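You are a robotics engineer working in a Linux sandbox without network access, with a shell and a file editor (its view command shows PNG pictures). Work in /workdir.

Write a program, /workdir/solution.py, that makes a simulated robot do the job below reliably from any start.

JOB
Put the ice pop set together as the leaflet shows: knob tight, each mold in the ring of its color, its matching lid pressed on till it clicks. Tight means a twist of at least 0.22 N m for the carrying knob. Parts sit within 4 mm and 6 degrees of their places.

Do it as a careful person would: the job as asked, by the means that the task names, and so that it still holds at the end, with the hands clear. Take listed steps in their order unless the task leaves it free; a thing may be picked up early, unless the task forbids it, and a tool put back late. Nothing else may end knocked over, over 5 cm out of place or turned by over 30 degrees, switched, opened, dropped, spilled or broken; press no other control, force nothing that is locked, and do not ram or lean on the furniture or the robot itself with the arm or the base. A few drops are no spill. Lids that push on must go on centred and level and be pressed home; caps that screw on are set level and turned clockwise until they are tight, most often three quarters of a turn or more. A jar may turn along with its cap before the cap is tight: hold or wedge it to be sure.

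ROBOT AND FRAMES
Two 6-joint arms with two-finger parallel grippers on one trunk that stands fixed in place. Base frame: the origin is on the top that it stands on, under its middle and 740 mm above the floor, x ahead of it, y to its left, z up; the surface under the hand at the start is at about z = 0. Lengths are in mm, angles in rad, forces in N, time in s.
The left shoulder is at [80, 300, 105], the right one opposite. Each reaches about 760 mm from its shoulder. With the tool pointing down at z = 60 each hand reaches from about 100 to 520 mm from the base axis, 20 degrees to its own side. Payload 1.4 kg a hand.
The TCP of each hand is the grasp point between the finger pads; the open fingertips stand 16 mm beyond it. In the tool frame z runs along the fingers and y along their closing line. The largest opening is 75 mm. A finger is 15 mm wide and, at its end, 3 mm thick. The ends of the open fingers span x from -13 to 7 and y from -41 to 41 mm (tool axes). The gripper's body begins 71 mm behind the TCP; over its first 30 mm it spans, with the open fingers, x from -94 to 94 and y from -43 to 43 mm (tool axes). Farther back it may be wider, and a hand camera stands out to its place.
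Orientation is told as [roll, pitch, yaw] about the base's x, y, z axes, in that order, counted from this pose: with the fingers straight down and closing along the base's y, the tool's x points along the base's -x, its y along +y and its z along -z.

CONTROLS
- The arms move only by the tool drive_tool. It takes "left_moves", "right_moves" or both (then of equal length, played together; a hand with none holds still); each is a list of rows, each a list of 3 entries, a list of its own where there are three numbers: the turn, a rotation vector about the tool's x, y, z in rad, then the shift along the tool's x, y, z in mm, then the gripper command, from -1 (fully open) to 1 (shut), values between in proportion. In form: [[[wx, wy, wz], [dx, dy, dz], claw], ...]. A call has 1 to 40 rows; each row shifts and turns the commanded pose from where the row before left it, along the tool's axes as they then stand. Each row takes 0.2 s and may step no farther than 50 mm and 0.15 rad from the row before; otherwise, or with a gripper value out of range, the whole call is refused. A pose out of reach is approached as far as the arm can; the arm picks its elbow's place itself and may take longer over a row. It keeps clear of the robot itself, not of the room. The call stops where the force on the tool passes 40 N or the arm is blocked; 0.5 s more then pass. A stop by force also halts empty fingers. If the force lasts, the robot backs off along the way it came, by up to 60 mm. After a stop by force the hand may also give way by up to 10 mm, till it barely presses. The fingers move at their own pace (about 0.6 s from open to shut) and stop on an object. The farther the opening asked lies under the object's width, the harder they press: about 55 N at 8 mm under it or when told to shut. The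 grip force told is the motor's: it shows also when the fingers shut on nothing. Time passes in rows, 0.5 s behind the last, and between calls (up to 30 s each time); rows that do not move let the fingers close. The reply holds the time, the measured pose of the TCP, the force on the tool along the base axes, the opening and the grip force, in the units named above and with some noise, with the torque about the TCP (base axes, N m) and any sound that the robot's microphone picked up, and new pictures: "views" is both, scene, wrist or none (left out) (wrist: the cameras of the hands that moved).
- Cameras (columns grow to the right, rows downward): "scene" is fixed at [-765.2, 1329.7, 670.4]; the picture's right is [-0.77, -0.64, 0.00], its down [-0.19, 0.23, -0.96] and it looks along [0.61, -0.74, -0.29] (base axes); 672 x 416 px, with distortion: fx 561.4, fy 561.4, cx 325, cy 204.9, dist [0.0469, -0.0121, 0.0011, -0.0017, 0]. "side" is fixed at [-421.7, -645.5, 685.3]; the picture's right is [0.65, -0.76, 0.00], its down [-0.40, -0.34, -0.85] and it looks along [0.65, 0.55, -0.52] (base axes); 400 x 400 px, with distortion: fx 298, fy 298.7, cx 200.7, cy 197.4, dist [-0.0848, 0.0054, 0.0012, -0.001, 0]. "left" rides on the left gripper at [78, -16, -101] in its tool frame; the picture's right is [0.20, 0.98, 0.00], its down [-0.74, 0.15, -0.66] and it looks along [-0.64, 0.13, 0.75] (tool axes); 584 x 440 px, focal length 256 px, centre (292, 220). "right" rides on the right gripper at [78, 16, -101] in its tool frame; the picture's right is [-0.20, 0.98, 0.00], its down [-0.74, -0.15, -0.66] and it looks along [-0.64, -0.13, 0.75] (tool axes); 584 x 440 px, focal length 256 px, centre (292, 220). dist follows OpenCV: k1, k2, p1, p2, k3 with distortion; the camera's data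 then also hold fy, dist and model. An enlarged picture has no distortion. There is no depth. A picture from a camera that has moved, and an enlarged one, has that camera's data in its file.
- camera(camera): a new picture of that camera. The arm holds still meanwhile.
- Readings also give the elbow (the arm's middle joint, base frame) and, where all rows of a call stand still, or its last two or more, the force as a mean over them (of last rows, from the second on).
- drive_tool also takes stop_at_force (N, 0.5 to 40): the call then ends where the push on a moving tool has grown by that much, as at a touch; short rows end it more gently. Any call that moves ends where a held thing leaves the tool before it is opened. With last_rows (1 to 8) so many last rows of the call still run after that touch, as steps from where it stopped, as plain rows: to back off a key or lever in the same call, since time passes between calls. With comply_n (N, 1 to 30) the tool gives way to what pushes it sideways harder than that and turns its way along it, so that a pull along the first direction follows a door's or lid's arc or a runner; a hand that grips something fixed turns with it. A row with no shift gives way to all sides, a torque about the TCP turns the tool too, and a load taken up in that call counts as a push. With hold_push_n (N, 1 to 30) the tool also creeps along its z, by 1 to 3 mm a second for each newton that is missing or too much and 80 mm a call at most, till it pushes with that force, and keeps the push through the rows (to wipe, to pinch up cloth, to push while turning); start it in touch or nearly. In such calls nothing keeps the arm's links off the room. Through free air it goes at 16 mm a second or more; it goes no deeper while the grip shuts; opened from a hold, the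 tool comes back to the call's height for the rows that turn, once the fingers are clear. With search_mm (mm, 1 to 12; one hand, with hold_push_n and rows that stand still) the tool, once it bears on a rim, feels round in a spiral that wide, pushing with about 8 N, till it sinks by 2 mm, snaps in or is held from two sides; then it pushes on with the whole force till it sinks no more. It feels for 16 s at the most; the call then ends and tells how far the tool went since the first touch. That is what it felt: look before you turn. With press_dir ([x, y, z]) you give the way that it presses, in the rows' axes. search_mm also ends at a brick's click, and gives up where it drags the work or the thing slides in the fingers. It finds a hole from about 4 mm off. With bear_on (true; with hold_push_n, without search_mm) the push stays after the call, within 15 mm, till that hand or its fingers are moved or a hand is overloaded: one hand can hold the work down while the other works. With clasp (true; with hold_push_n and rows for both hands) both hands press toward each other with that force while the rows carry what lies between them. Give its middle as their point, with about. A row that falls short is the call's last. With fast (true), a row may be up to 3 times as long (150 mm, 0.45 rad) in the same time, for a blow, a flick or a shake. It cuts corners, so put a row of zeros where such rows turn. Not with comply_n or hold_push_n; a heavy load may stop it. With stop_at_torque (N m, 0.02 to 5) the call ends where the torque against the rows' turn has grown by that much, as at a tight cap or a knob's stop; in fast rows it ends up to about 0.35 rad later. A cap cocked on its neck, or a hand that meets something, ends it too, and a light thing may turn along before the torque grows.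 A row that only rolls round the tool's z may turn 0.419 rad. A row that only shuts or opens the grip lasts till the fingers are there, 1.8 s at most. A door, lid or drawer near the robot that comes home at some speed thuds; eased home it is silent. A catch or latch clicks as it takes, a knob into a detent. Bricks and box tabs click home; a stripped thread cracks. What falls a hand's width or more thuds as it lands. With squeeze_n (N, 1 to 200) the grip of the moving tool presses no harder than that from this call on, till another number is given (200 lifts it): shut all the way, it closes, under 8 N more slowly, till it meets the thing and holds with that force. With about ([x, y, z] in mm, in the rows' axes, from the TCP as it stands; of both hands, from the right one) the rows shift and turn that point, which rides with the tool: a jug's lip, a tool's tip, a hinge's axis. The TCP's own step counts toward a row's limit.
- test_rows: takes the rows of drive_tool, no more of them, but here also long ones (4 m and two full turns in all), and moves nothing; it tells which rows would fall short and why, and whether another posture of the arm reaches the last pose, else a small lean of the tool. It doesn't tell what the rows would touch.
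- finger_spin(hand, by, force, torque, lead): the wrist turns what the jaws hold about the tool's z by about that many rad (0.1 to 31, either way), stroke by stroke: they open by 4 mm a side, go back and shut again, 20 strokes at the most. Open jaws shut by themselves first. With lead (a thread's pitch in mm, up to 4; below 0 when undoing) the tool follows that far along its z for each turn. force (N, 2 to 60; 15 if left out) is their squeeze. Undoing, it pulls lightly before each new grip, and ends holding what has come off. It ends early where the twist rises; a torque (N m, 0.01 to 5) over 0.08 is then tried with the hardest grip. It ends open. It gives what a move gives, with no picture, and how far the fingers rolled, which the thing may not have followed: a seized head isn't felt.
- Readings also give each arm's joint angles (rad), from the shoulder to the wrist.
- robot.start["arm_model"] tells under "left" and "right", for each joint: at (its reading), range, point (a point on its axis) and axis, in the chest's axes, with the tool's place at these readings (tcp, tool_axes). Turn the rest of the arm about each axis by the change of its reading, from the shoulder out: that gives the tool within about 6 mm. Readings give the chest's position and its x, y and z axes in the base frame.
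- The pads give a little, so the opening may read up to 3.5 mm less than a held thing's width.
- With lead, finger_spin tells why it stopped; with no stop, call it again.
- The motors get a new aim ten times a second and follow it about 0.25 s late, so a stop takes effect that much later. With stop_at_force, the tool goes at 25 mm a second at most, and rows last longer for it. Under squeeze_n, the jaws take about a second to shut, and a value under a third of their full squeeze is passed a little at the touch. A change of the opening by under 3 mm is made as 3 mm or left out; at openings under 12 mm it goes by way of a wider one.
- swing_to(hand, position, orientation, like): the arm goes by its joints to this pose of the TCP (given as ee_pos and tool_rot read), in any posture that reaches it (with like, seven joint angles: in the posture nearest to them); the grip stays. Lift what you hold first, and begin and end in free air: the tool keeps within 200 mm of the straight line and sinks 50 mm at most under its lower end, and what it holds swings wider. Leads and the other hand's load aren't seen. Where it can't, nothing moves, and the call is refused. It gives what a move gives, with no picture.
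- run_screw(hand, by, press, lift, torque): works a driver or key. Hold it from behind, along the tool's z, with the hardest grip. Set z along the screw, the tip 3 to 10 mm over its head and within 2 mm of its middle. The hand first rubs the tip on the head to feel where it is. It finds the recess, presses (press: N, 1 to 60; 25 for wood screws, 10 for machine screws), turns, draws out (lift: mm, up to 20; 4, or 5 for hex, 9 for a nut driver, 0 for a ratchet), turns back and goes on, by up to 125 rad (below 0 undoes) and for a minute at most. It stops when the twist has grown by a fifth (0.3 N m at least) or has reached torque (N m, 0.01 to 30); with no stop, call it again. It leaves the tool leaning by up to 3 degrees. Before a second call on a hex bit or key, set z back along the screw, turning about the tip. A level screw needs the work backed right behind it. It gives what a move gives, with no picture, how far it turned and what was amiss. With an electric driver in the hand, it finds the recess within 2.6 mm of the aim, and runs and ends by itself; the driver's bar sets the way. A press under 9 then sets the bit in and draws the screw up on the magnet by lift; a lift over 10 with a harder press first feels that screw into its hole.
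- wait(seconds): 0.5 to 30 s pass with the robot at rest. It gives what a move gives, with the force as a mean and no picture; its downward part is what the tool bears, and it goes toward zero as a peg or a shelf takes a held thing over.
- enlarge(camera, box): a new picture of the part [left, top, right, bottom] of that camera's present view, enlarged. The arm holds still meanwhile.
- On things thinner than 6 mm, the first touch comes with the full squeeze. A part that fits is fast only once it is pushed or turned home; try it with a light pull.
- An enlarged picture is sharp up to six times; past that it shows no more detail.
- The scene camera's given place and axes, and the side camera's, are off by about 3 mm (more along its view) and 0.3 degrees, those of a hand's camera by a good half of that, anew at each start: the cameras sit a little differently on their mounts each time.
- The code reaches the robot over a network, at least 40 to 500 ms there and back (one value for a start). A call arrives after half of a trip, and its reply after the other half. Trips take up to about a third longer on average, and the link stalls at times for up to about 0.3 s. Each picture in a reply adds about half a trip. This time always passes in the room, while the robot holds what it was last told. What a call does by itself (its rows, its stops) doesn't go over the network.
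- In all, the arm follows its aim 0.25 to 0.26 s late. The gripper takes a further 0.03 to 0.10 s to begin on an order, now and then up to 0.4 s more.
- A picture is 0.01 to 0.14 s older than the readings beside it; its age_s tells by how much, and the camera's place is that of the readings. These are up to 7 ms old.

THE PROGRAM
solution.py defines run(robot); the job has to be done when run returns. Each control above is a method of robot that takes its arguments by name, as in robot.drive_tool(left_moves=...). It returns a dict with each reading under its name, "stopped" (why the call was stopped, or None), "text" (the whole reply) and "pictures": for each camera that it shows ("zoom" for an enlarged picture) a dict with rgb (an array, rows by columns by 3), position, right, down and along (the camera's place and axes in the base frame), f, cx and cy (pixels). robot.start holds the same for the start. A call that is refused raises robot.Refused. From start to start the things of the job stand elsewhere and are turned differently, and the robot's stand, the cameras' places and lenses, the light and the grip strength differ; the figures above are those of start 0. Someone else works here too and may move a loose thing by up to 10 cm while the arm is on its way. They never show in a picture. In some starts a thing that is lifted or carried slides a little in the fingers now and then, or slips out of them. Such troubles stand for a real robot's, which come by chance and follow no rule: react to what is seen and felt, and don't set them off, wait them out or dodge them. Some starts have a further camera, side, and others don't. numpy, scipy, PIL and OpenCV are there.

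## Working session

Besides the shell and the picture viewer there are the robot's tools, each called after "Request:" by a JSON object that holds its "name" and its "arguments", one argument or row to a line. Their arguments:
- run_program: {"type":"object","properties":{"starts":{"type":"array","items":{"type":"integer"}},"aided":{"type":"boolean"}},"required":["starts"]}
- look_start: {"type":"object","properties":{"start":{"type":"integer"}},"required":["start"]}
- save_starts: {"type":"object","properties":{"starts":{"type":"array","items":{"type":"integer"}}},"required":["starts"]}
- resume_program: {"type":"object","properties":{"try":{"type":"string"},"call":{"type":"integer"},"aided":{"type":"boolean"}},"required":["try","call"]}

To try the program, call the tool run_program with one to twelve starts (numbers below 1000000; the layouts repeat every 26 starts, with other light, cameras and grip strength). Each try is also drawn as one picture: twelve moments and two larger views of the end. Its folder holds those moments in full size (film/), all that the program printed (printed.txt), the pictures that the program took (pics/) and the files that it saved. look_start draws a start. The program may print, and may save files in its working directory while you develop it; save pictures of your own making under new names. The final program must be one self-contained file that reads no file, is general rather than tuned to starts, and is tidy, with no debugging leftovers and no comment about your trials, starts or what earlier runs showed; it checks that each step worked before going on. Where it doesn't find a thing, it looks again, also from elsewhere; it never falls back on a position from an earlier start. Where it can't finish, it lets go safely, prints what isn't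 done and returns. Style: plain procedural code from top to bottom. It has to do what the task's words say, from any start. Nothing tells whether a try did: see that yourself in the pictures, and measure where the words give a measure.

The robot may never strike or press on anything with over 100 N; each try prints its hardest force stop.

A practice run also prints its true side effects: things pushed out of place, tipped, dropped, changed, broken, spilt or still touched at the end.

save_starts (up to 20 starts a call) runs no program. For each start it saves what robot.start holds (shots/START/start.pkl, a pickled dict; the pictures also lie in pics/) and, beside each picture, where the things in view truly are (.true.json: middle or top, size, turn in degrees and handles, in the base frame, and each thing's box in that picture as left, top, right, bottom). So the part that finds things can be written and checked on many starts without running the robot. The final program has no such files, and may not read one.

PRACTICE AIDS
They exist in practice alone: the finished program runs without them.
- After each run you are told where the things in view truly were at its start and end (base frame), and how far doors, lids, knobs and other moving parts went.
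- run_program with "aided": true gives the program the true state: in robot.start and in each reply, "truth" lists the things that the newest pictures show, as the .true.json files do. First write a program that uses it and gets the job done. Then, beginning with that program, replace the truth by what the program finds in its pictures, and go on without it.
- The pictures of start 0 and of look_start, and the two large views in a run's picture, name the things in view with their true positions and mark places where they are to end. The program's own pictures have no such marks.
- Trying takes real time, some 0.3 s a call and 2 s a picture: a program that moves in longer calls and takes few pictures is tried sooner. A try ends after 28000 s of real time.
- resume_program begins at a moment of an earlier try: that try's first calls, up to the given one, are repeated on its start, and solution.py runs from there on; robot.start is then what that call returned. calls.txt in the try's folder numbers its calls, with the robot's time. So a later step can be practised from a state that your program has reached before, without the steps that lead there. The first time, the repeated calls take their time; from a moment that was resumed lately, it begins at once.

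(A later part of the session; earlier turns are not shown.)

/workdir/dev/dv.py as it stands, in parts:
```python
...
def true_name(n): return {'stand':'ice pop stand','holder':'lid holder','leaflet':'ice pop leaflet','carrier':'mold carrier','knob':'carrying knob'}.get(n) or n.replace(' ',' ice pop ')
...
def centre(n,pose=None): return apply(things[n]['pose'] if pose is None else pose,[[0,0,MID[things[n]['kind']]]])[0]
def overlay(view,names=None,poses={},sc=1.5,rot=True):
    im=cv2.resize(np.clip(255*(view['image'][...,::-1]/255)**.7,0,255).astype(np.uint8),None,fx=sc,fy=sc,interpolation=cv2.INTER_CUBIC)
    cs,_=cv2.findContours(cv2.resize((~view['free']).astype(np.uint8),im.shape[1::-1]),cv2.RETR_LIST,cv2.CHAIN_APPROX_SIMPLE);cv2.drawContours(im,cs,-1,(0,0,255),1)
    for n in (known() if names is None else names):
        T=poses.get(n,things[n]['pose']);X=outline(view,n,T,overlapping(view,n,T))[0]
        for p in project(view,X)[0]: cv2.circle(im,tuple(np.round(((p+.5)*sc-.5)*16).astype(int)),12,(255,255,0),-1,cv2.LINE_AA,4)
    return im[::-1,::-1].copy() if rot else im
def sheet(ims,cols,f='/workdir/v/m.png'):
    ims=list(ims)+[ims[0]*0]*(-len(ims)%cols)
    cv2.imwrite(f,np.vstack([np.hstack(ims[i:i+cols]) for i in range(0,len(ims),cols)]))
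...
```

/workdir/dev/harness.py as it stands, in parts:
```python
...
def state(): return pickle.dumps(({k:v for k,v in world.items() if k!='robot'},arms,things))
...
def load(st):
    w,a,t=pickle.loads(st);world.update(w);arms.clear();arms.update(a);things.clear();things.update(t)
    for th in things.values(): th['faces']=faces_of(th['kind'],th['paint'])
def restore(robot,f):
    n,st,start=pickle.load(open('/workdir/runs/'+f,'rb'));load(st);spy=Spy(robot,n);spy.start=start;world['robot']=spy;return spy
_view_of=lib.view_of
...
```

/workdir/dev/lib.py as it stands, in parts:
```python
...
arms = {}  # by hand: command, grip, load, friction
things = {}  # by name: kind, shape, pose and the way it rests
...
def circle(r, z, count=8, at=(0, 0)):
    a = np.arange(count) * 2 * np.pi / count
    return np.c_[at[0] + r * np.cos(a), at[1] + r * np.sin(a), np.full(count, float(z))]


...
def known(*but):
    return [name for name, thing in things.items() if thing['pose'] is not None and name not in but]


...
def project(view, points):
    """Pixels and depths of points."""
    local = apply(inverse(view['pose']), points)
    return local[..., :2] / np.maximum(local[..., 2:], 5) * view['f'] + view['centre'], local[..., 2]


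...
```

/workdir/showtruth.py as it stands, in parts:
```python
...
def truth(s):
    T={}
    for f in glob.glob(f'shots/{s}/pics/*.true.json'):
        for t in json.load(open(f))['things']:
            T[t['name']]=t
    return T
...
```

Request:
{"name": "run_program", "arguments": {
  "starts": [0,1,2,3,4,5,6,9,10,11,22,23]
}}

```text
start 0: the program ran to its end; ended at 65 s after 32 calls; force stops 0; side effects: none; picture: runs/013_start0/film.png
truly, at the start (base frame, mm): ice pop stand middle [298.0, -63.0, 45.0], turned -165.0 degrees; mold carrier middle [313.0, -376.0, 9.0], turned -176.0 degrees; red ice pop mold middle [456.0, 37.0, 48.0], turned -81.0 degrees; orange ice pop mold middle [486.0, -457.0, 48.0], turned 40.0 degrees; yellow ice pop mold middle [476.0, -58.0, 48.0], turned 71.0 degrees; green ice pop mold middle [476.0, -241.0, 48.0], turned 121.0 degrees; blue ice pop mold middle [430.0, 212.0, 48.0], turned 3.0 degrees; purple ice pop mold middle [473.0, -325.0, 48.0], turned 98.0 degrees; carrying knob middle [89.0, -96.0, 16.0], turned 57.0 degrees; red ice pop lid middle [93.0, 137.0, 18.0], turned 112.0 degrees; orange ice pop lid middle [504.0, 132.0, 18.0], turned -108.0 degrees; yellow ice pop lid middle [513.0, 337.0, 18.0], turned -52.0 degrees; green ice pop lid middle [496.0, 220.0, 18.0], turned 140.0 degrees; blue ice pop lid middle [180.0, 163.0, 18.0], turned -42.0 degrees; purple ice pop lid middle [415.0, 335.0, 18.0], turned -114.0 degrees; lid holder middle [287.0, 175.0, 29.0], turned -90.0 degrees
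truly, at the end (base frame, mm): ice pop stand middle [298.0, -63.0, 45.0], turned -165.0 degrees; mold carrier middle [313.0, -376.0, 9.0], turned -176.0 degrees; red ice pop mold middle [456.0, 37.0, 48.0], turned -81.0 degrees; orange ice pop mold middle [486.0, -457.0, 48.0], turned 40.0 degrees; yellow ice pop mold middle [476.0, -58.0, 48.0], turned 71.0 degrees; green ice pop mold middle [476.0, -241.0, 48.0], turned 121.0 degrees; blue ice pop mold middle [430.0, 212.0, 48.0], turned 3.0 degrees; purple ice pop mold middle [473.0, -325.0, 48.0], turned 98.0 degrees; carrying knob middle [89.0, -96.0, 16.0], turned 57.0 degrees; red ice pop lid middle [93.0, 137.0, 18.0], turned 112.0 degrees; orange ice pop lid middle [504.0, 132.0, 18.0], turned -108.0 degrees; yellow ice pop lid middle [513.0, 337.0, 18.0], turned -52.0 degrees; green ice pop lid middle [496.0, 220.0, 18.0], turned 140.0 degrees; blue ice pop lid middle [180.0, 163.0, 18.0], turned -42.0 degrees; purple ice pop lid middle [415.0, 335.0, 18.0], turned -114.0 degrees; lid holder middle [287.0, 175.0, 29.0], turned -90.0 degrees
missing [] votes [13, 12, 5, 4, 3, 6, 6, 5, 8, 7, 6, 4, 6, 5, 3, 4, 6] [   0. -680.  755.  535.]
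== checkpoint survey call 32 clock 65.0

start 1: the program ran to its end; ended at 50 s after 32 calls; force stops 0; side effects: none; picture: runs/013_start1/film.png
truly, at the start (base frame, mm): ice pop stand middle [353.0, 33.0, 45.0], turned -91.0 degrees; mold carrier middle [343.0, -194.0, 9.0], turned 119.0 degrees; red ice pop mold middle [454.0, 171.0, 48.0], turned -36.0 degrees; orange ice pop mold middle [235.0, -356.0, 48.0], turned 0.0 degrees; yellow ice pop mold middle [162.0, 205.0, 48.0], turned -76.0 degrees; green ice pop mold middle [498.0, -368.0, 48.0], turned 10.0 degrees; blue ice pop mold middle [279.0, 436.0, 48.0], turned -165.0 degrees; purple ice pop mold middle [134.0, -136.0, 48.0], turned 16.0 degrees; carrying knob middle [350.0, -431.0, 16.0], turned -28.0 degrees; red ice pop lid middle [391.0, 324.0, 18.0], turned 109.0 degrees; orange ice pop lid middle [553.0, 306.0, 18.0], turned 27.0 degrees; yellow ice pop lid middle [138.0, 109.0, 18.0], turned -162.0 degrees; green ice pop lid middle [174.0, -11.0, 18.0], turned -103.0 degrees; blue ice pop lid middle [170.0, 439.0, 18.0], turned 55.0 degrees; purple ice pop lid middle [461.0, 457.0, 18.0], turned -29.0 degrees; lid holder middle [287.0, 275.0, 29.0], turned -90.0 degrees
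truly, at the end (base frame, mm): ice pop stand middle [353.0, 33.0, 45.0], turned -91.0 degrees; mold carrier middle [343.0, -194.0, 9.0], turned 119.0 degrees; red ice pop mold middle [454.0, 171.0, 48.0], turned -36.0 degrees; orange ice pop mold middle [235.0, -356.0, 48.0], turned 0.0 degrees; yellow ice pop mold middle [162.0, 205.0, 48.0], turned -76.0 degrees; green ice pop mold middle [498.0, -368.0, 48.0], turned 10.0 degrees; blue ice pop mold middle [279.0, 436.0, 48.0], turned -165.0 degrees; purple ice pop mold middle [134.0, -136.0, 48.0], turned 16.0 degrees; carrying knob middle [350.0, -431.0, 16.0], turned -28.0 degrees; red ice pop lid middle [391.0, 324.0, 18.0], turned 109.0 degrees; orange ice pop lid middle [553.0, 306.0, 18.0], turned 27.0 degrees; yellow ice pop lid middle [138.0, 109.0, 18.0], turned -162.0 degrees; green ice pop lid middle [174.0, -11.0, 18.0], turned -103.0 degrees; blue ice pop lid middle [170.0, 439.0, 18.0], turned 55.0 degrees; purple ice pop lid middle [461.0, 457.0, 18.0], turned -29.0 degrees; lid holder middle [287.0, 275.0, 29.0], turned -90.0 degrees
missing [] votes [13, 12, 7, 7, 5, 5, 3, 4, 6, 4, 3, 3, 3, 3, 4, 2, 3] [   0. -575.  765.  635.]
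== checkpoint survey call 32 clock 49.7

start 2: the program ran to its end; ended at 51 s after 32 calls; force stops 0; side effects: none; picture: runs/013_start2/film.png
truly, at the start (base frame, mm): ice pop stand middle [357.0, -160.0, 45.0], turned -87.0 degrees; mold carrier middle [245.0, -362.0, 9.0], turned 174.0 degrees; red ice pop mold middle [269.0, 241.0, 48.0], turned -7.0 degrees; orange ice pop mold middle [409.0, -317.0, 48.0], turned -108.0 degrees; yellow ice pop mold middle [528.0, 188.0, 48.0], turned -175.0 degrees; green ice pop mold middle [385.0, -413.0, 48.0], turned 48.0 degrees; blue ice pop mold middle [445.0, 170.0, 48.0], turned -44.0 degrees; purple ice pop mold middle [535.0, -642.0, 48.0], turned 163.0 degrees; carrying knob middle [212.0, -648.0, 16.0], turned -127.0 degrees; red ice pop lid middle [110.0, 144.0, 18.0], turned -131.0 degrees; orange ice pop lid middle [447.0, 94.0, 18.0], turned 173.0 degrees; yellow ice pop lid middle [360.0, 275.0, 18.0], turned 169.0 degrees; green ice pop lid middle [423.0, 5.0, 18.0], turned 173.0 degrees; blue ice pop lid middle [192.0, -64.0, 18.0], turned -40.0 degrees; purple ice pop lid middle [167.0, -188.0, 18.0], turned -134.0 degrees; ice pop leaflet middle [638.0, -195.0, 133.0], turned -90.0 degrees
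truly, at the end (base frame, mm): ice pop stand middle [357.0, -160.0, 45.0], turned -87.0 degrees; mold carrier middle [245.0, -362.0, 9.0], turned 174.0 degrees; red ice pop mold middle [269.0, 241.0, 48.0], turned -7.0 degrees; orange ice pop mold middle [409.0, -317.0, 48.0], turned -108.0 degrees; yellow ice pop mold middle [528.0, 188.0, 48.0], turned -175.0 degrees; green ice pop mold middle [385.0, -413.0, 48.0], turned 48.0 degrees; blue ice pop mold middle [445.0, 170.0, 48.0], turned -44.0 degrees; purple ice pop mold middle [535.0, -642.0, 48.0], turned 163.0 degrees; carrying knob middle [212.0, -648.0, 16.0], turned -127.0 degrees; red ice pop lid middle [110.0, 144.0, 18.0], turned -131.0 degrees; orange ice pop lid middle [447.0, 94.0, 18.0], turned 173.0 degrees; yellow ice pop lid middle [360.0, 275.0, 18.0], turned 169.0 degrees; green ice pop lid middle [423.0, 5.0, 18.0], turned 173.0 degrees; blue ice pop lid middle [192.0, -64.0, 18.0], turned -40.0 degrees; purple ice pop lid middle [167.0, -188.0, 18.0], turned -134.0 degrees; lid holder middle [287.0, 75.0, 29.0], turned -90.0 degrees
missing ['knob'] votes [10, 13, 6, 5, 0, 4, 6, 6, 6, 7, 3, 3, 6, 5, 6, 3, 4] [   0. -780.  740.  430.]
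== checkpoint survey call 32 clock 50.5

start 3: the program ran to its end; ended at 51 s after 32 calls; force stops 0; side effects: none; picture: runs/013_start3/film.png
truly, at the start (base frame, mm): ice pop stand middle [297.0, -220.0, 45.0], turned -90.0 degrees; mold carrier middle [136.0, -563.0, 9.0], turned 112.0 degrees; red ice pop mold middle [371.0, 23.0, 48.0], turned -99.0 degrees; orange ice pop mold middle [456.0, -528.0, 48.0], turned -75.0 degrees; yellow ice pop mold middle [526.0, 161.0, 48.0], turned 95.0 degrees; green ice pop mold middle [320.0, -434.0, 48.0], turned -140.0 degrees; blue ice pop mold middle [128.0, 190.0, 48.0], turned 149.0 degrees; purple ice pop mold middle [375.0, -662.0, 48.0], turned -146.0 degrees; carrying knob middle [337.0, -564.0, 16.0], turned 99.0 degrees; red ice pop lid middle [109.0, -178.0, 18.0], turned -125.0 degrees; orange ice pop lid middle [437.0, 126.0, 18.0], turned 98.0 degrees; yellow ice pop lid middle [151.0, -391.0, 18.0], turned -176.0 degrees; green ice pop lid middle [443.0, -12.0, 18.0], turned 63.0 degrees; blue ice pop lid middle [327.0, 213.0, 18.0], turned 138.0 degrees; purple ice pop lid middle [176.0, 75.0, 55.0], turned 120.0 degrees; lid holder middle [249.0, 6.0, 29.0], turned -87.0 degrees
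truly, at the end (base frame, mm): ice pop stand middle [297.0, -220.0, 45.0], turned -90.0 degrees; mold carrier middle [136.0, -563.0, 9.0], turned 112.0 degrees; red ice pop mold middle [371.0, 23.0, 48.0], turned -99.0 degrees; orange ice pop mold middle [456.0, -528.0, 48.0], turned -75.0 degrees; yellow ice pop mold middle [526.0, 161.0, 48.0], turned 95.0 degrees; green ice pop mold middle [320.0, -434.0, 48.0], turned -140.0 degrees; blue ice pop mold middle [128.0, 190.0, 48.0], turned 149.0 degrees; purple ice pop mold middle [375.0, -662.0, 48.0], turned -146.0 degrees; carrying knob middle [337.0, -564.0, 16.0], turned 99.0 degrees; red ice pop lid middle [109.0, -178.0, 18.0], turned -125.0 degrees; orange ice pop lid middle [437.0, 126.0, 18.0], turned 98.0 degrees; yellow ice pop lid middle [151.0, -391.0, 18.0], turned -176.0 degrees; green ice pop lid middle [443.0, -12.0, 18.0], turned 63.0 degrees; blue ice pop lid middle [327.0, 213.0, 18.0], turned 138.0 degrees; purple ice pop lid middle [176.0, 75.0, 55.0], turned 120.0 degrees; lid holder middle [249.0, 6.0, 29.0], turned -87.0 degrees
missing [] votes [10, 10, 5, 3, 3, 5, 5, 6, 3, 1, 4, 3, 6, 3, 5, 4, 4] [   0.   -830.    711.29  385.  ]
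== checkpoint survey call 32 clock 51.2

start 4: the program ran to its end; ended at 53 s after 32 calls; force stops 0; side effects: none; picture: runs/013_start4/film.png
truly, at the start (base frame, mm): ice pop stand middle [340.0, -170.0, 45.0], turned -89.0 degrees; mold carrier middle [326.0, -404.0, 9.0], turned -79.0 degrees; red ice pop mold middle [476.0, -32.0, 48.0], turned 15.0 degrees; orange ice pop mold middle [155.0, -123.0, 48.0], turned -176.0 degrees; yellow ice pop mold middle [113.0, 156.0, 48.0], turned -1.0 degrees; green ice pop mold middle [465.0, -634.0, 48.0], turned 55.0 degrees; blue ice pop mold middle [472.0, 311.0, 48.0], turned -109.0 degrees; purple ice pop mold middle [483.0, -536.0, 48.0], turned -112.0 degrees; carrying knob middle [471.0, -419.0, 16.0], turned -5.0 degrees; red ice pop lid middle [377.0, 140.0, 18.0], turned 115.0 degrees; orange ice pop lid middle [422.0, 48.0, 18.0], turned -120.0 degrees; yellow ice pop lid middle [243.0, -37.0, 55.0], turned -91.0 degrees; green ice pop lid middle [111.0, 13.0, 18.0], turned -177.0 degrees; blue ice pop lid middle [324.0, 268.0, 18.0], turned -135.0 degrees; purple ice pop lid middle [557.0, 141.0, 18.0], turned 52.0 degrees; lid holder middle [287.0, 75.0, 29.0], turned -90.0 degrees
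truly, at the end (base frame, mm): ice pop stand middle [340.0, -170.0, 45.0], turned -89.0 degrees; mold carrier middle [326.0, -404.0, 9.0], turned -79.0 degrees; red ice pop mold middle [476.0, -32.0, 48.0], turned 15.0 degrees; orange ice pop mold middle [155.0, -123.0, 48.0], turned -176.0 degrees; yellow ice pop mold middle [113.0, 156.0, 48.0], turned -1.0 degrees; green ice pop mold middle [465.0, -634.0, 48.0], turned 55.0 degrees; blue ice pop mold middle [472.0, 311.0, 48.0], turned -109.0 degrees; purple ice pop mold middle [483.0, -536.0, 48.0], turned -112.0 degrees; carrying knob middle [471.0, -419.0, 16.0], turned -5.0 degrees; red ice pop lid middle [377.0, 140.0, 18.0], turned 115.0 degrees; orange ice pop lid middle [422.0, 48.0, 18.0], turned -120.0 degrees; yellow ice pop lid middle [243.0, -37.0, 55.0], turned -91.0 degrees; green ice pop lid middle [111.0, 13.0, 18.0], turned -177.0 degrees; blue ice pop lid middle [324.0, 268.0, 18.0], turned -135.0 degrees; purple ice pop lid middle [557.0, 141.0, 18.0], turned 52.0 degrees; lid holder middle [287.0, 75.0, 29.0], turned -90.0 degrees
missing [] votes [14, 14, 3, 3, 4, 6, 3, 4, 3, 6, 5, 5, 5, 3, 5, 5, 5] [   0. -770.  745.  435.]
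== checkpoint survey call 32 clock 52.8

start 5: the program ran to its end; ended at 49 s after 32 calls; force stops 0; side effects: none; picture: runs/013_start5/film.png
truly, at the start (base frame, mm): ice pop stand middle [375.0, -176.0, 45.0], turned -88.0 degrees; mold carrier middle [325.0, -396.0, 9.0], turned -68.0 degrees; red ice pop mold middle [181.0, -227.0, 48.0], turned -135.0 degrees; orange ice pop mold middle [374.0, -659.0, 48.0], turned 108.0 degrees; yellow ice pop mold middle [488.0, -39.0, 48.0], turned 74.0 degrees; green ice pop mold middle [565.0, -516.0, 48.0], turned -115.0 degrees; blue ice pop mold middle [401.0, -36.0, 48.0], turned -45.0 degrees; purple ice pop mold middle [549.0, -401.0, 48.0], turned 119.0 degrees; carrying knob middle [148.0, -511.0, 16.0], turned -20.0 degrees; red ice pop lid middle [105.0, 78.0, 18.0], turned -150.0 degrees; orange ice pop lid middle [152.0, -131.0, 18.0], turned -100.0 degrees; yellow ice pop lid middle [554.0, 164.0, 18.0], turned 163.0 degrees; green ice pop lid middle [182.0, -15.0, 18.0], turned 150.0 degrees; blue ice pop lid middle [524.0, 259.0, 18.0], turned -10.0 degrees; purple ice pop lid middle [443.0, 113.0, 18.0], turned 67.0 degrees; lid holder middle [287.0, 75.0, 29.0], turned -90.0 degrees
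truly, at the end (base frame, mm): ice pop stand middle [375.0, -176.0, 45.0], turned -88.0 degrees; mold carrier middle [325.0, -396.0, 9.0], turned -68.0 degrees; red ice pop mold middle [181.0, -227.0, 48.0], turned -135.0 degrees; orange ice pop mold middle [374.0, -659.0, 48.0], turned 108.0 degrees; yellow ice pop mold middle [488.0, -39.0, 48.0], turned 74.0 degrees; green ice pop mold middle [565.0, -516.0, 48.0], turned -115.0 degrees; blue ice pop mold middle [401.0, -36.0, 48.0], turned -45.0 degrees; purple ice pop mold middle [549.0, -401.0, 48.0], turned 119.0 degrees; carrying knob middle [148.0, -511.0, 16.0], turned -20.0 degrees; red ice pop lid middle [105.0, 78.0, 18.0], turned -150.0 degrees; orange ice pop lid middle [152.0, -131.0, 18.0], turned -100.0 degrees; yellow ice pop lid middle [554.0, 164.0, 18.0], turned 163.0 degrees; green ice pop lid middle [182.0, -15.0, 18.0], turned 150.0 degrees; blue ice pop lid middle [524.0, 259.0, 18.0], turned -10.0 degrees; purple ice pop lid middle [443.0, 113.0, 18.0], turned 67.0 degrees; lid holder middle [287.0, 75.0, 29.0], turned -90.0 degrees
missing [] votes [16, 13, 6, 5, 2, 4, 3, 6, 4, 5, 5, 4, 3, 6, 4, 4, 6] [   0. -775.  745.  435.]
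== checkpoint survey call 32 clock 49.4

start 6: the program ran to its end; ended at 53 s after 32 calls; force stops 0; side effects: none; picture: runs/013_start6/film.png
truly, at the start (base frame, mm): ice pop stand middle [347.0, -170.0, 45.0], turned -90.0 degrees; mold carrier middle [195.0, -468.0, 9.0], turned 98.0 degrees; red ice pop mold middle [522.0, 141.0, 48.0], turned -71.0 degrees; orange ice pop mold middle [407.0, -643.0, 48.0], turned -87.0 degrees; green ice pop mold middle [527.0, -439.0, 48.0], turned 21.0 degrees; blue ice pop mold middle [450.0, 282.0, 48.0], turned 60.0 degrees; purple ice pop mold middle [326.0, -611.0, 48.0], turned 1.0 degrees; carrying knob middle [188.0, -272.0, 16.0], turned 98.0 degrees; red ice pop lid middle [121.0, 141.0, 18.0], turned -154.0 degrees; orange ice pop lid middle [188.0, -175.0, 18.0], turned -138.0 degrees; yellow ice pop lid middle [490.0, -139.0, 18.0], turned -71.0 degrees; green ice pop lid middle [433.0, 94.0, 18.0], turned 158.0 degrees; blue ice pop lid middle [435.0, 191.0, 18.0], turned 92.0 degrees; purple ice pop lid middle [272.0, 280.0, 18.0], turned 143.0 degrees; lid holder middle [287.0, 75.0, 29.0], turned -90.0 degrees; ice pop leaflet middle [637.0, -163.0, 133.0], turned -91.0 degrees
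truly, at the end (base frame, mm): ice pop stand middle [347.0, -170.0, 45.0], turned -90.0 degrees; mold carrier middle [195.0, -468.0, 9.0], turned 98.0 degrees; red ice pop mold middle [522.0, 141.0, 48.0], turned -71.0 degrees; orange ice pop mold middle [407.0, -643.0, 48.0], turned -87.0 degrees; yellow ice pop mold middle [408.0, 11.0, 48.0], turned 61.0 degrees; green ice pop mold middle [527.0, -439.0, 48.0], turned 21.0 degrees; blue ice pop mold middle [450.0, 282.0, 48.0], turned 60.0 degrees; purple ice pop mold middle [326.0, -611.0, 48.0], turned 1.0 degrees; carrying knob middle [188.0, -272.0, 16.0], turned 98.0 degrees; red ice pop lid middle [121.0, 141.0, 18.0], turned -154.0 degrees; yellow ice pop lid middle [490.0, -139.0, 18.0], turned -71.0 degrees; green ice pop lid middle [433.0, 94.0, 18.0], turned 158.0 degrees; blue ice pop lid middle [435.0, 191.0, 18.0], turned 92.0 degrees; purple ice pop lid middle [272.0, 280.0, 18.0], turned 143.0 degrees; lid holder middle [287.0, 75.0, 29.0], turned -90.0 degrees
missing ['knob'] votes [16, 12, 4, 3, 0, 6, 3, 6, 4, 6, 3, 3, 3, 7, 5, 4, 3] [   0.   -775.    758.67  435.  ]
== checkpoint survey call 32 clock 52.7

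start 9: the program ran to its end; ended at 62 s after 32 calls; force stops 0; side effects: none; picture: runs/013_start9/film.png
truly, at the start (base frame, mm): ice pop stand middle [347.0, 130.0, 45.0], turned -90.0 degrees; mold carrier middle [195.0, -67.0, 9.0], turned -3.0 degrees; red ice pop mold middle [384.0, 426.0, 48.0], turned 96.0 degrees; orange ice pop mold middle [399.0, -38.0, 48.0], turned -100.0 degrees; yellow ice pop mold middle [442.0, 425.0, 48.0], turned 90.0 degrees; green ice pop mold middle [344.0, -164.0, 48.0], turned -124.0 degrees; blue ice pop mold middle [497.0, 109.0, 48.0], turned 42.0 degrees; purple ice pop mold middle [441.0, -253.0, 48.0], turned 41.0 degrees; carrying knob middle [420.0, -163.0, 16.0], turned 91.0 degrees; red ice pop lid middle [552.0, 466.0, 18.0], turned 77.0 degrees; orange ice pop lid middle [325.0, 541.0, 18.0], turned 155.0 degrees; yellow ice pop lid middle [159.0, 208.0, 18.0], turned 60.0 degrees; green ice pop lid middle [454.0, 284.0, 18.0], turned -7.0 degrees; blue ice pop lid middle [44.0, 422.0, 18.0], turned -42.0 degrees; purple ice pop lid middle [462.0, 580.0, 18.0], turned 106.0 degrees; lid holder middle [287.0, 375.0, 29.0], turned -90.0 degrees
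truly, at the end (base frame, mm): ice pop stand middle [347.0, 130.0, 45.0], turned -90.0 degrees; mold carrier middle [195.0, -67.0, 9.0], turned -3.0 degrees; red ice pop mold middle [384.0, 426.0, 48.0], turned 96.0 degrees; orange ice pop mold middle [399.0, -38.0, 48.0], turned -100.0 degrees; yellow ice pop mold middle [442.0, 425.0, 48.0], turned 90.0 degrees; green ice pop mold middle [344.0, -164.0, 48.0], turned -124.0 degrees; blue ice pop mold middle [497.0, 109.0, 48.0], turned 42.0 degrees; purple ice pop mold middle [441.0, -253.0, 48.0], turned 41.0 degrees; carrying knob middle [420.0, -163.0, 16.0], turned 91.0 degrees; red ice pop lid middle [552.0, 466.0, 18.0], turned 77.0 degrees; orange ice pop lid middle [325.0, 541.0, 18.0], turned 155.0 degrees; yellow ice pop lid middle [159.0, 208.0, 18.0], turned 60.0 degrees; green ice pop lid middle [454.0, 284.0, 18.0], turned -7.0 degrees; blue ice pop lid middle [44.0, 422.0, 18.0], turned -42.0 degrees; purple ice pop lid middle [462.0, 580.0, 18.0], turned 106.0 degrees; lid holder middle [287.0, 375.0, 29.0], turned -90.0 degrees
missing ['blue lid'] votes [14, 10, 5, 4, 6, 3, 5, 5, 7, 5, 6, 4, 4, 3, 7, 0, 3] [   0. -480.  750.  730.]
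== checkpoint survey call 32 clock 61.4

start 10: the program ran to its end; ended at 60 s after 32 calls; force stops 0; side effects: none; picture: runs/013_start10/film.png
truly, at the start (base frame, mm): ice pop stand middle [355.0, -190.0, 45.0], turned -95.0 degrees; mold carrier middle [231.0, -447.0, 9.0], turned 143.0 degrees; red ice pop mold middle [480.0, 16.0, 48.0], turned 149.0 degrees; orange ice pop mold middle [498.0, -217.0, 48.0], turned 104.0 degrees; green ice pop mold middle [392.0, -498.0, 48.0], turned 58.0 degrees; blue ice pop mold middle [166.0, 175.0, 48.0], turned 128.0 degrees; purple ice pop mold middle [388.0, -351.0, 48.0], turned 177.0 degrees; carrying knob middle [491.0, -452.0, 16.0], turned 142.0 degrees; red ice pop lid middle [171.0, -112.0, 18.0], turned 151.0 degrees; orange ice pop lid middle [469.0, 99.0, 18.0], turned 10.0 degrees; yellow ice pop lid middle [275.0, 252.0, 18.0], turned 140.0 degrees; green ice pop lid middle [437.0, 246.0, 18.0], turned -124.0 degrees; blue ice pop lid middle [239.0, -34.0, 56.0], turned 118.0 degrees; purple ice pop lid middle [204.0, -256.0, 18.0], turned -143.0 degrees; lid holder middle [287.0, 75.0, 29.0], turned -90.0 degrees; ice pop leaflet middle [641.0, -170.0, 133.0], turned -90.0 degrees
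truly, at the end (base frame, mm): ice pop stand middle [355.0, -190.0, 45.0], turned -95.0 degrees; mold carrier middle [231.0, -447.0, 9.0], turned 143.0 degrees; red ice pop mold middle [480.0, 16.0, 48.0], turned 149.0 degrees; orange ice pop mold middle [498.0, -217.0, 48.0], turned 104.0 degrees; yellow ice pop mold middle [187.0, 242.0, 48.0], turned 99.0 degrees; green ice pop mold middle [392.0, -498.0, 48.0], turned 58.0 degrees; blue ice pop mold middle [166.0, 175.0, 48.0], turned 128.0 degrees; purple ice pop mold middle [388.0, -351.0, 48.0], turned 177.0 degrees; carrying knob middle [491.0, -452.0, 16.0], turned 142.0 degrees; red ice pop lid middle [171.0, -112.0, 18.0], turned 151.0 degrees; orange ice pop lid middle [469.0, 99.0, 18.0], turned 10.0 degrees; yellow ice pop lid middle [275.0, 252.0, 18.0], turned 140.0 degrees; green ice pop lid middle [437.0, 246.0, 18.0], turned -124.0 degrees; blue ice pop lid middle [239.0, -34.0, 56.0], turned 118.0 degrees; purple ice pop lid middle [204.0, -256.0, 18.0], turned -143.0 degrees; lid holder middle [287.0, 75.0, 29.0], turned -90.0 degrees
missing [] votes [13, 12, 4, 4, 3, 6, 7, 3, 3, 3, 5, 3, 5, 6, 7, 4, 5] [   0. -780.  745.  435.]
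== checkpoint survey call 32 clock 59.6

start 11: the program ran to its end; ended at 49 s after 32 calls; force stops 0; side effects: none; picture: runs/013_start11/film.png
truly, at the start (base frame, mm): ice pop stand middle [347.0, 130.0, 45.0], turned -90.0 degrees; mold carrier middle [186.0, -87.0, 9.0], turned -72.0 degrees; red ice pop mold middle [502.0, 196.0, 48.0], turned -67.0 degrees; orange ice pop mold middle [403.0, -8.0, 48.0], turned -79.0 degrees; yellow ice pop mold middle [325.0, 554.0, 48.0], turned 72.0 degrees; green ice pop mold middle [355.0, -280.0, 48.0], turned -102.0 degrees; blue ice pop mold middle [496.0, 384.0, 48.0], turned 2.0 degrees; purple ice pop mold middle [210.0, -302.0, 48.0], turned 25.0 degrees; carrying knob middle [542.0, -216.0, 16.0], turned -157.0 degrees; red ice pop lid middle [477.0, 514.0, 18.0], turned -135.0 degrees; orange ice pop lid middle [164.0, 479.0, 18.0], turned 165.0 degrees; yellow ice pop lid middle [145.0, 192.0, 18.0], turned -150.0 degrees; green ice pop lid middle [429.0, 324.0, 18.0], turned 158.0 degrees; blue ice pop lid middle [202.0, 330.0, 26.0], turned -102.0 degrees; purple ice pop lid middle [177.0, 94.0, 18.0], turned 120.0 degrees; lid holder middle [287.0, 375.0, 29.0], turned -90.0 degrees
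truly, at the end (base frame, mm): ice pop stand middle [347.0, 130.0, 45.0], turned -90.0 degrees; mold carrier middle [186.0, -87.0, 9.0], turned -72.0 degrees; red ice pop mold middle [502.0, 196.0, 48.0], turned -67.0 degrees; orange ice pop mold middle [403.0, -8.0, 48.0], turned -79.0 degrees; yellow ice pop mold middle [325.0, 554.0, 48.0], turned 72.0 degrees; green ice pop mold middle [355.0, -280.0, 48.0], turned -102.0 degrees; blue ice pop mold middle [496.0, 384.0, 48.0], turned 2.0 degrees; purple ice pop mold middle [210.0, -302.0, 48.0], turned 25.0 degrees; carrying knob middle [542.0, -216.0, 16.0], turned -157.0 degrees; red ice pop lid middle [477.0, 514.0, 18.0], turned -135.0 degrees; orange ice pop lid middle [164.0, 479.0, 18.0], turned 165.0 degrees; yellow ice pop lid middle [145.0, 192.0, 18.0], turned -150.0 degrees; green ice pop lid middle [429.0, 324.0, 18.0], turned 158.0 degrees; blue ice pop lid middle [202.0, 330.0, 26.0], turned -102.0 degrees; purple ice pop lid middle [177.0, 94.0, 18.0], turned 120.0 degrees; lid holder middle [287.0, 375.0, 29.0], turned -90.0 degrees
missing [] votes [10, 10, 3, 3, 7, 6, 4, 4, 4, 5, 4, 4, 3, 3, 6, 3, 3] [   0. -475.  745.  740.]
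== checkpoint survey call 32 clock 49.1

start 22: the program ran to its end; ended at 53 s after 32 calls; force stops 0; side effects: none; picture: runs/013_start22/film.png
truly, at the start (base frame, mm): ice pop stand middle [347.0, 230.0, 45.0], turned -90.0 degrees; mold carrier middle [332.0, -232.0, 9.0], turned 119.0 degrees; red ice pop mold middle [109.0, 475.0, 48.0], turned -148.0 degrees; orange ice pop mold middle [322.0, -40.0, 48.0], turned 68.0 degrees; yellow ice pop mold middle [350.0, 654.0, 48.0], turned 102.0 degrees; green ice pop mold middle [538.0, -22.0, 48.0], turned 34.0 degrees; blue ice pop mold middle [425.0, 667.0, 48.0], turned -64.0 degrees; purple ice pop mold middle [425.0, 24.0, 48.0], turned -6.0 degrees; carrying knob middle [132.0, 63.0, 16.0], turned 148.0 degrees; red ice pop lid middle [446.0, 534.0, 18.0], turned 47.0 degrees; orange ice pop lid middle [184.0, 266.0, 18.0], turned -109.0 degrees; yellow ice pop lid middle [532.0, 498.0, 18.0], turned -76.0 degrees; green ice pop lid middle [227.0, 91.0, 18.0], turned 162.0 degrees; blue ice pop lid middle [440.0, 408.0, 18.0], turned 159.0 degrees; purple ice pop lid middle [485.0, 309.0, 18.0], turned 87.0 degrees; lid holder middle [287.0, 475.0, 29.0], turned -90.0 degrees
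truly, at the end (base frame, mm): ice pop stand middle [347.0, 230.0, 45.0], turned -90.0 degrees; mold carrier middle [332.0, -232.0, 9.0], turned 119.0 degrees; red ice pop mold middle [109.0, 475.0, 48.0], turned -148.0 degrees; orange ice pop mold middle [322.0, -40.0, 48.0], turned 68.0 degrees; yellow ice pop mold middle [350.0, 654.0, 48.0], turned 102.0 degrees; green ice pop mold middle [538.0, -22.0, 48.0], turned 34.0 degrees; blue ice pop mold middle [425.0, 667.0, 48.0], turned -64.0 degrees; purple ice pop mold middle [425.0, 24.0, 48.0], turned -6.0 degrees; carrying knob middle [132.0, 63.0, 16.0], turned 148.0 degrees; red ice pop lid middle [446.0, 534.0, 18.0], turned 47.0 degrees; orange ice pop lid middle [184.0, 266.0, 18.0], turned -109.0 degrees; yellow ice pop lid middle [532.0, 498.0, 18.0], turned -76.0 degrees; green ice pop lid middle [227.0, 91.0, 18.0], turned 162.0 degrees; blue ice pop lid middle [440.0, 408.0, 18.0], turned 159.0 degrees; purple ice pop lid middle [485.0, 309.0, 18.0], turned 87.0 degrees; lid holder middle [287.0, 475.0, 29.0], turned -90.0 degrees
missing [] votes [16, 7, 8, 6, 4, 2, 7, 4, 6, 3, 6, 4, 5, 4, 4, 7, 5] [   0. -375.  745.  835.]
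== checkpoint survey call 32 clock 53.2

start 23: the program ran to its end; ended at 50 s after 32 calls; force stops 0; side effects: none; picture: runs/013_start23/film.png
truly, at the start (base frame, mm): ice pop stand middle [343.0, 209.0, 45.0], turned -90.0 degrees; mold carrier middle [194.0, -57.0, 9.0], turned -66.0 degrees; red ice pop mold middle [501.0, 449.0, 48.0], turned -70.0 degrees; orange ice pop mold middle [527.0, -182.0, 48.0], turned 82.0 degrees; yellow ice pop mold middle [469.0, 698.0, 48.0], turned -85.0 degrees; green ice pop mold middle [391.0, 40.0, 48.0], turned 59.0 degrees; blue ice pop mold middle [104.0, 456.0, 48.0], turned 163.0 degrees; purple ice pop mold middle [335.0, -225.0, 48.0], turned -34.0 degrees; carrying knob middle [429.0, -116.0, 16.0], turned 136.0 degrees; red ice pop lid middle [454.0, 339.0, 18.0], turned -105.0 degrees; orange ice pop lid middle [430.0, 387.0, 18.0], turned 86.0 degrees; yellow ice pop lid middle [159.0, 265.0, 18.0], turned 124.0 degrees; green ice pop lid middle [156.0, 122.0, 18.0], turned -108.0 degrees; blue ice pop lid middle [538.0, 596.0, 18.0], turned 170.0 degrees; purple ice pop lid middle [484.0, 259.0, 18.0], turned 127.0 degrees; lid holder middle [287.0, 475.0, 29.0], turned -90.0 degrees
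truly, at the end (base frame, mm): ice pop stand middle [343.0, 209.0, 45.0], turned -90.0 degrees; mold carrier middle [194.0, -57.0, 9.0], turned -66.0 degrees; red ice pop mold middle [501.0, 449.0, 48.0], turned -70.0 degrees; orange ice pop mold middle [527.0, -182.0, 48.0], turned 82.0 degrees; yellow ice pop mold middle [469.0, 698.0, 48.0], turned -85.0 degrees; green ice pop mold middle [391.0, 40.0, 48.0], turned 59.0 degrees; blue ice pop mold middle [104.0, 456.0, 48.0], turned 163.0 degrees; purple ice pop mold middle [335.0, -225.0, 48.0], turned -34.0 degrees; carrying knob middle [429.0, -116.0, 16.0], turned 136.0 degrees; red ice pop lid middle [454.0, 339.0, 18.0], turned -105.0 degrees; orange ice pop lid middle [430.0, 387.0, 18.0], turned 86.0 degrees; yellow ice pop lid middle [159.0, 265.0, 18.0], turned 124.0 degrees; green ice pop lid middle [156.0, 122.0, 18.0], turned -108.0 degrees; blue ice pop lid middle [538.0, 596.0, 18.0], turned 170.0 degrees; purple ice pop lid middle [484.0, 259.0, 18.0], turned 127.0 degrees; lid holder middle [287.0, 475.0, 29.0], turned -90.0 degrees
missing [] votes [13, 6, 4, 4, 5, 4, 6, 3, 5, 2, 7, 6, 6, 4, 3, 3, 4] [   0. -375.  745.  835.]
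== checkpoint survey call 32 clock 50.4
```

```bash
cd /workdir && cat >> dev/harness.py <<'E'
class R: Refused=Exception;start=None
def survey_views(run):
    L,V=pickle.load(open(f'/workdir/runs/{run}/log.pkl','rb'));restore(R(),f'{run}/ck_survey.pkl');vs=[];keep=state()
    for k,h,p,st in V[:12]:
        arms[h]['opening']=0;vs.append(_view_of(h,p))
    load(keep);return vs
def truth_of(s):
    sys.path.insert(0,'/workdir');d=os.getcwd();os.chdir('/workdir')
    from showtruth import truth
    T=truth(s%26);os.chdir(d);return T
E
cat > dev/t16.py <<'E'
from harness import *
import glob
for f in sorted(glob.glob('/workdir/runs/013_*')):
    run=f.split('/')[-1];s=int(run.split('start')[1]);restore(R(),f'{run}/ck_survey.pkl');T=truth_of(s);out=[]
    for n in known('leaflet'):
        t=T.get(true_name(n))
        if t:
            e=centre(n)-t['centre'];tl=np.degrees(np.arccos(things[n]['pose'][2,2]))-t['tilt']
            if np.abs(e).max()>7 or abs(tl)>4: out.append((n,e,round(tl)))
    print(s,out)
ims=[]
for run,n,ks in(('013_start2','knob',(6,7,8)),('013_start6','knob',(6,4,5)),('013_start9','blue lid',(0,5,11))):
    vs=survey_views(run);c=truth_of(int(run.split('start')[1]))[true_name(n)]['centre']
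    for k in ks:
        im=overlay(vs[k],sc=1,rot=False);cv2.circle(im,tuple(project(vs[k],[c])[0][0].astype(int)),30,(0,255,0));ims.append(im[::-1,::-1])
sheet(ims,3)
E
python dev/t16.py
```

```text
0 [('blue mold', array([ 7.21, -2.82, -0.82]), 0), ('orange lid', array([ 7.33, -4.7 ,  0.22]), 0), ('yellow lid', array([ 9.16, -3.87,  0.36]), 0), ('green lid', array([ 8.77, -2.74, -0.12]), 1), ('blue lid', array([ 7.2 , -0.38, -0.75]), 1), ('purple lid', array([ 8.48, -3.48, -0.11]), 0)]
1 [('stand', array([11.62, -0.07, -0.08]), 0), ('holder', array([ 8.76, -0.45,  0.37]), 0), ('carrier', array([13.53,  0.73,  0.37]), 0), ('knob', array([16.42,  0.46, -0.6 ]), 0), ('red mold', array([10.36,  1.86, -0.66]), 0), ('orange mold', array([15.17, -0.7 , -0.55]), 0), ('yellow mold', array([ 9.45, -2.14, -0.1 ]), 0), ('green mold', array([15.71,  2.35, -0.75]), 0), ('purple mold', array([13.41, -1.9 , -0.65]), 0), ('red lid', array([ 8.81,  1.55, -0.5 ]), 1), ('orange lid', array([10.09,  3.41, -0.49]), 1), ('yellow lid', array([10.68, -1.75, -0.08]), 0), ('green lid', array([11.89, -2.73,  0.24]), 0), ('purple lid', array([ 7.63,  1.82, -0.05]), 0)]
10 []
11 []
2 [('stand', array([-7.91, -3.44, -0.14]), 0), ('carrier', array([-9.27, -2.36,  0.27]), 0), ('orange mold', array([-9.44, -3.66, -0.57]), 1), ('green mold', array([-9.41, -3.66, -0.98]), 0), ('purple mold', array([-10.94,  -4.82,  -0.71]), 0), ('purple lid', array([-7.67, -2.49,  0.08]), 0)]
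22 []
23 []
3 [('blue mold', array([  2.92,  31.67, -31.13]), 87), ('purple mold', array([-7.57, -4.07, -0.45]), 0)]
4 []
5 [('stand', array([-7.31,  0.43, -0.18]), 0), ('holder', array([-8.69,  0.48, -0.06]), 0), ('red mold', array([-7.13, -0.79, -0.29]), 0), ('yellow mold', array([-7.33,  1.62, -0.6 ]), 0), ('blue mold', array([-7.63,  1.5 , -1.01]), 0), ('red lid', array([-9.36, -1.35, -0.27]), 1), ('orange lid', array([-7.84, -0.76,  0.15]), 0), ('yellow lid', array([-8.79,  3.13, -0.18]), 0), ('green lid', array([-8.07, -0.73,  0.  ]), 0), ('blue lid', array([-9.  ,  3.22, -0.21]), 0), ('purple lid', array([-8.31,  1.66, -0.26]), 1)]
6 []
9 []
```

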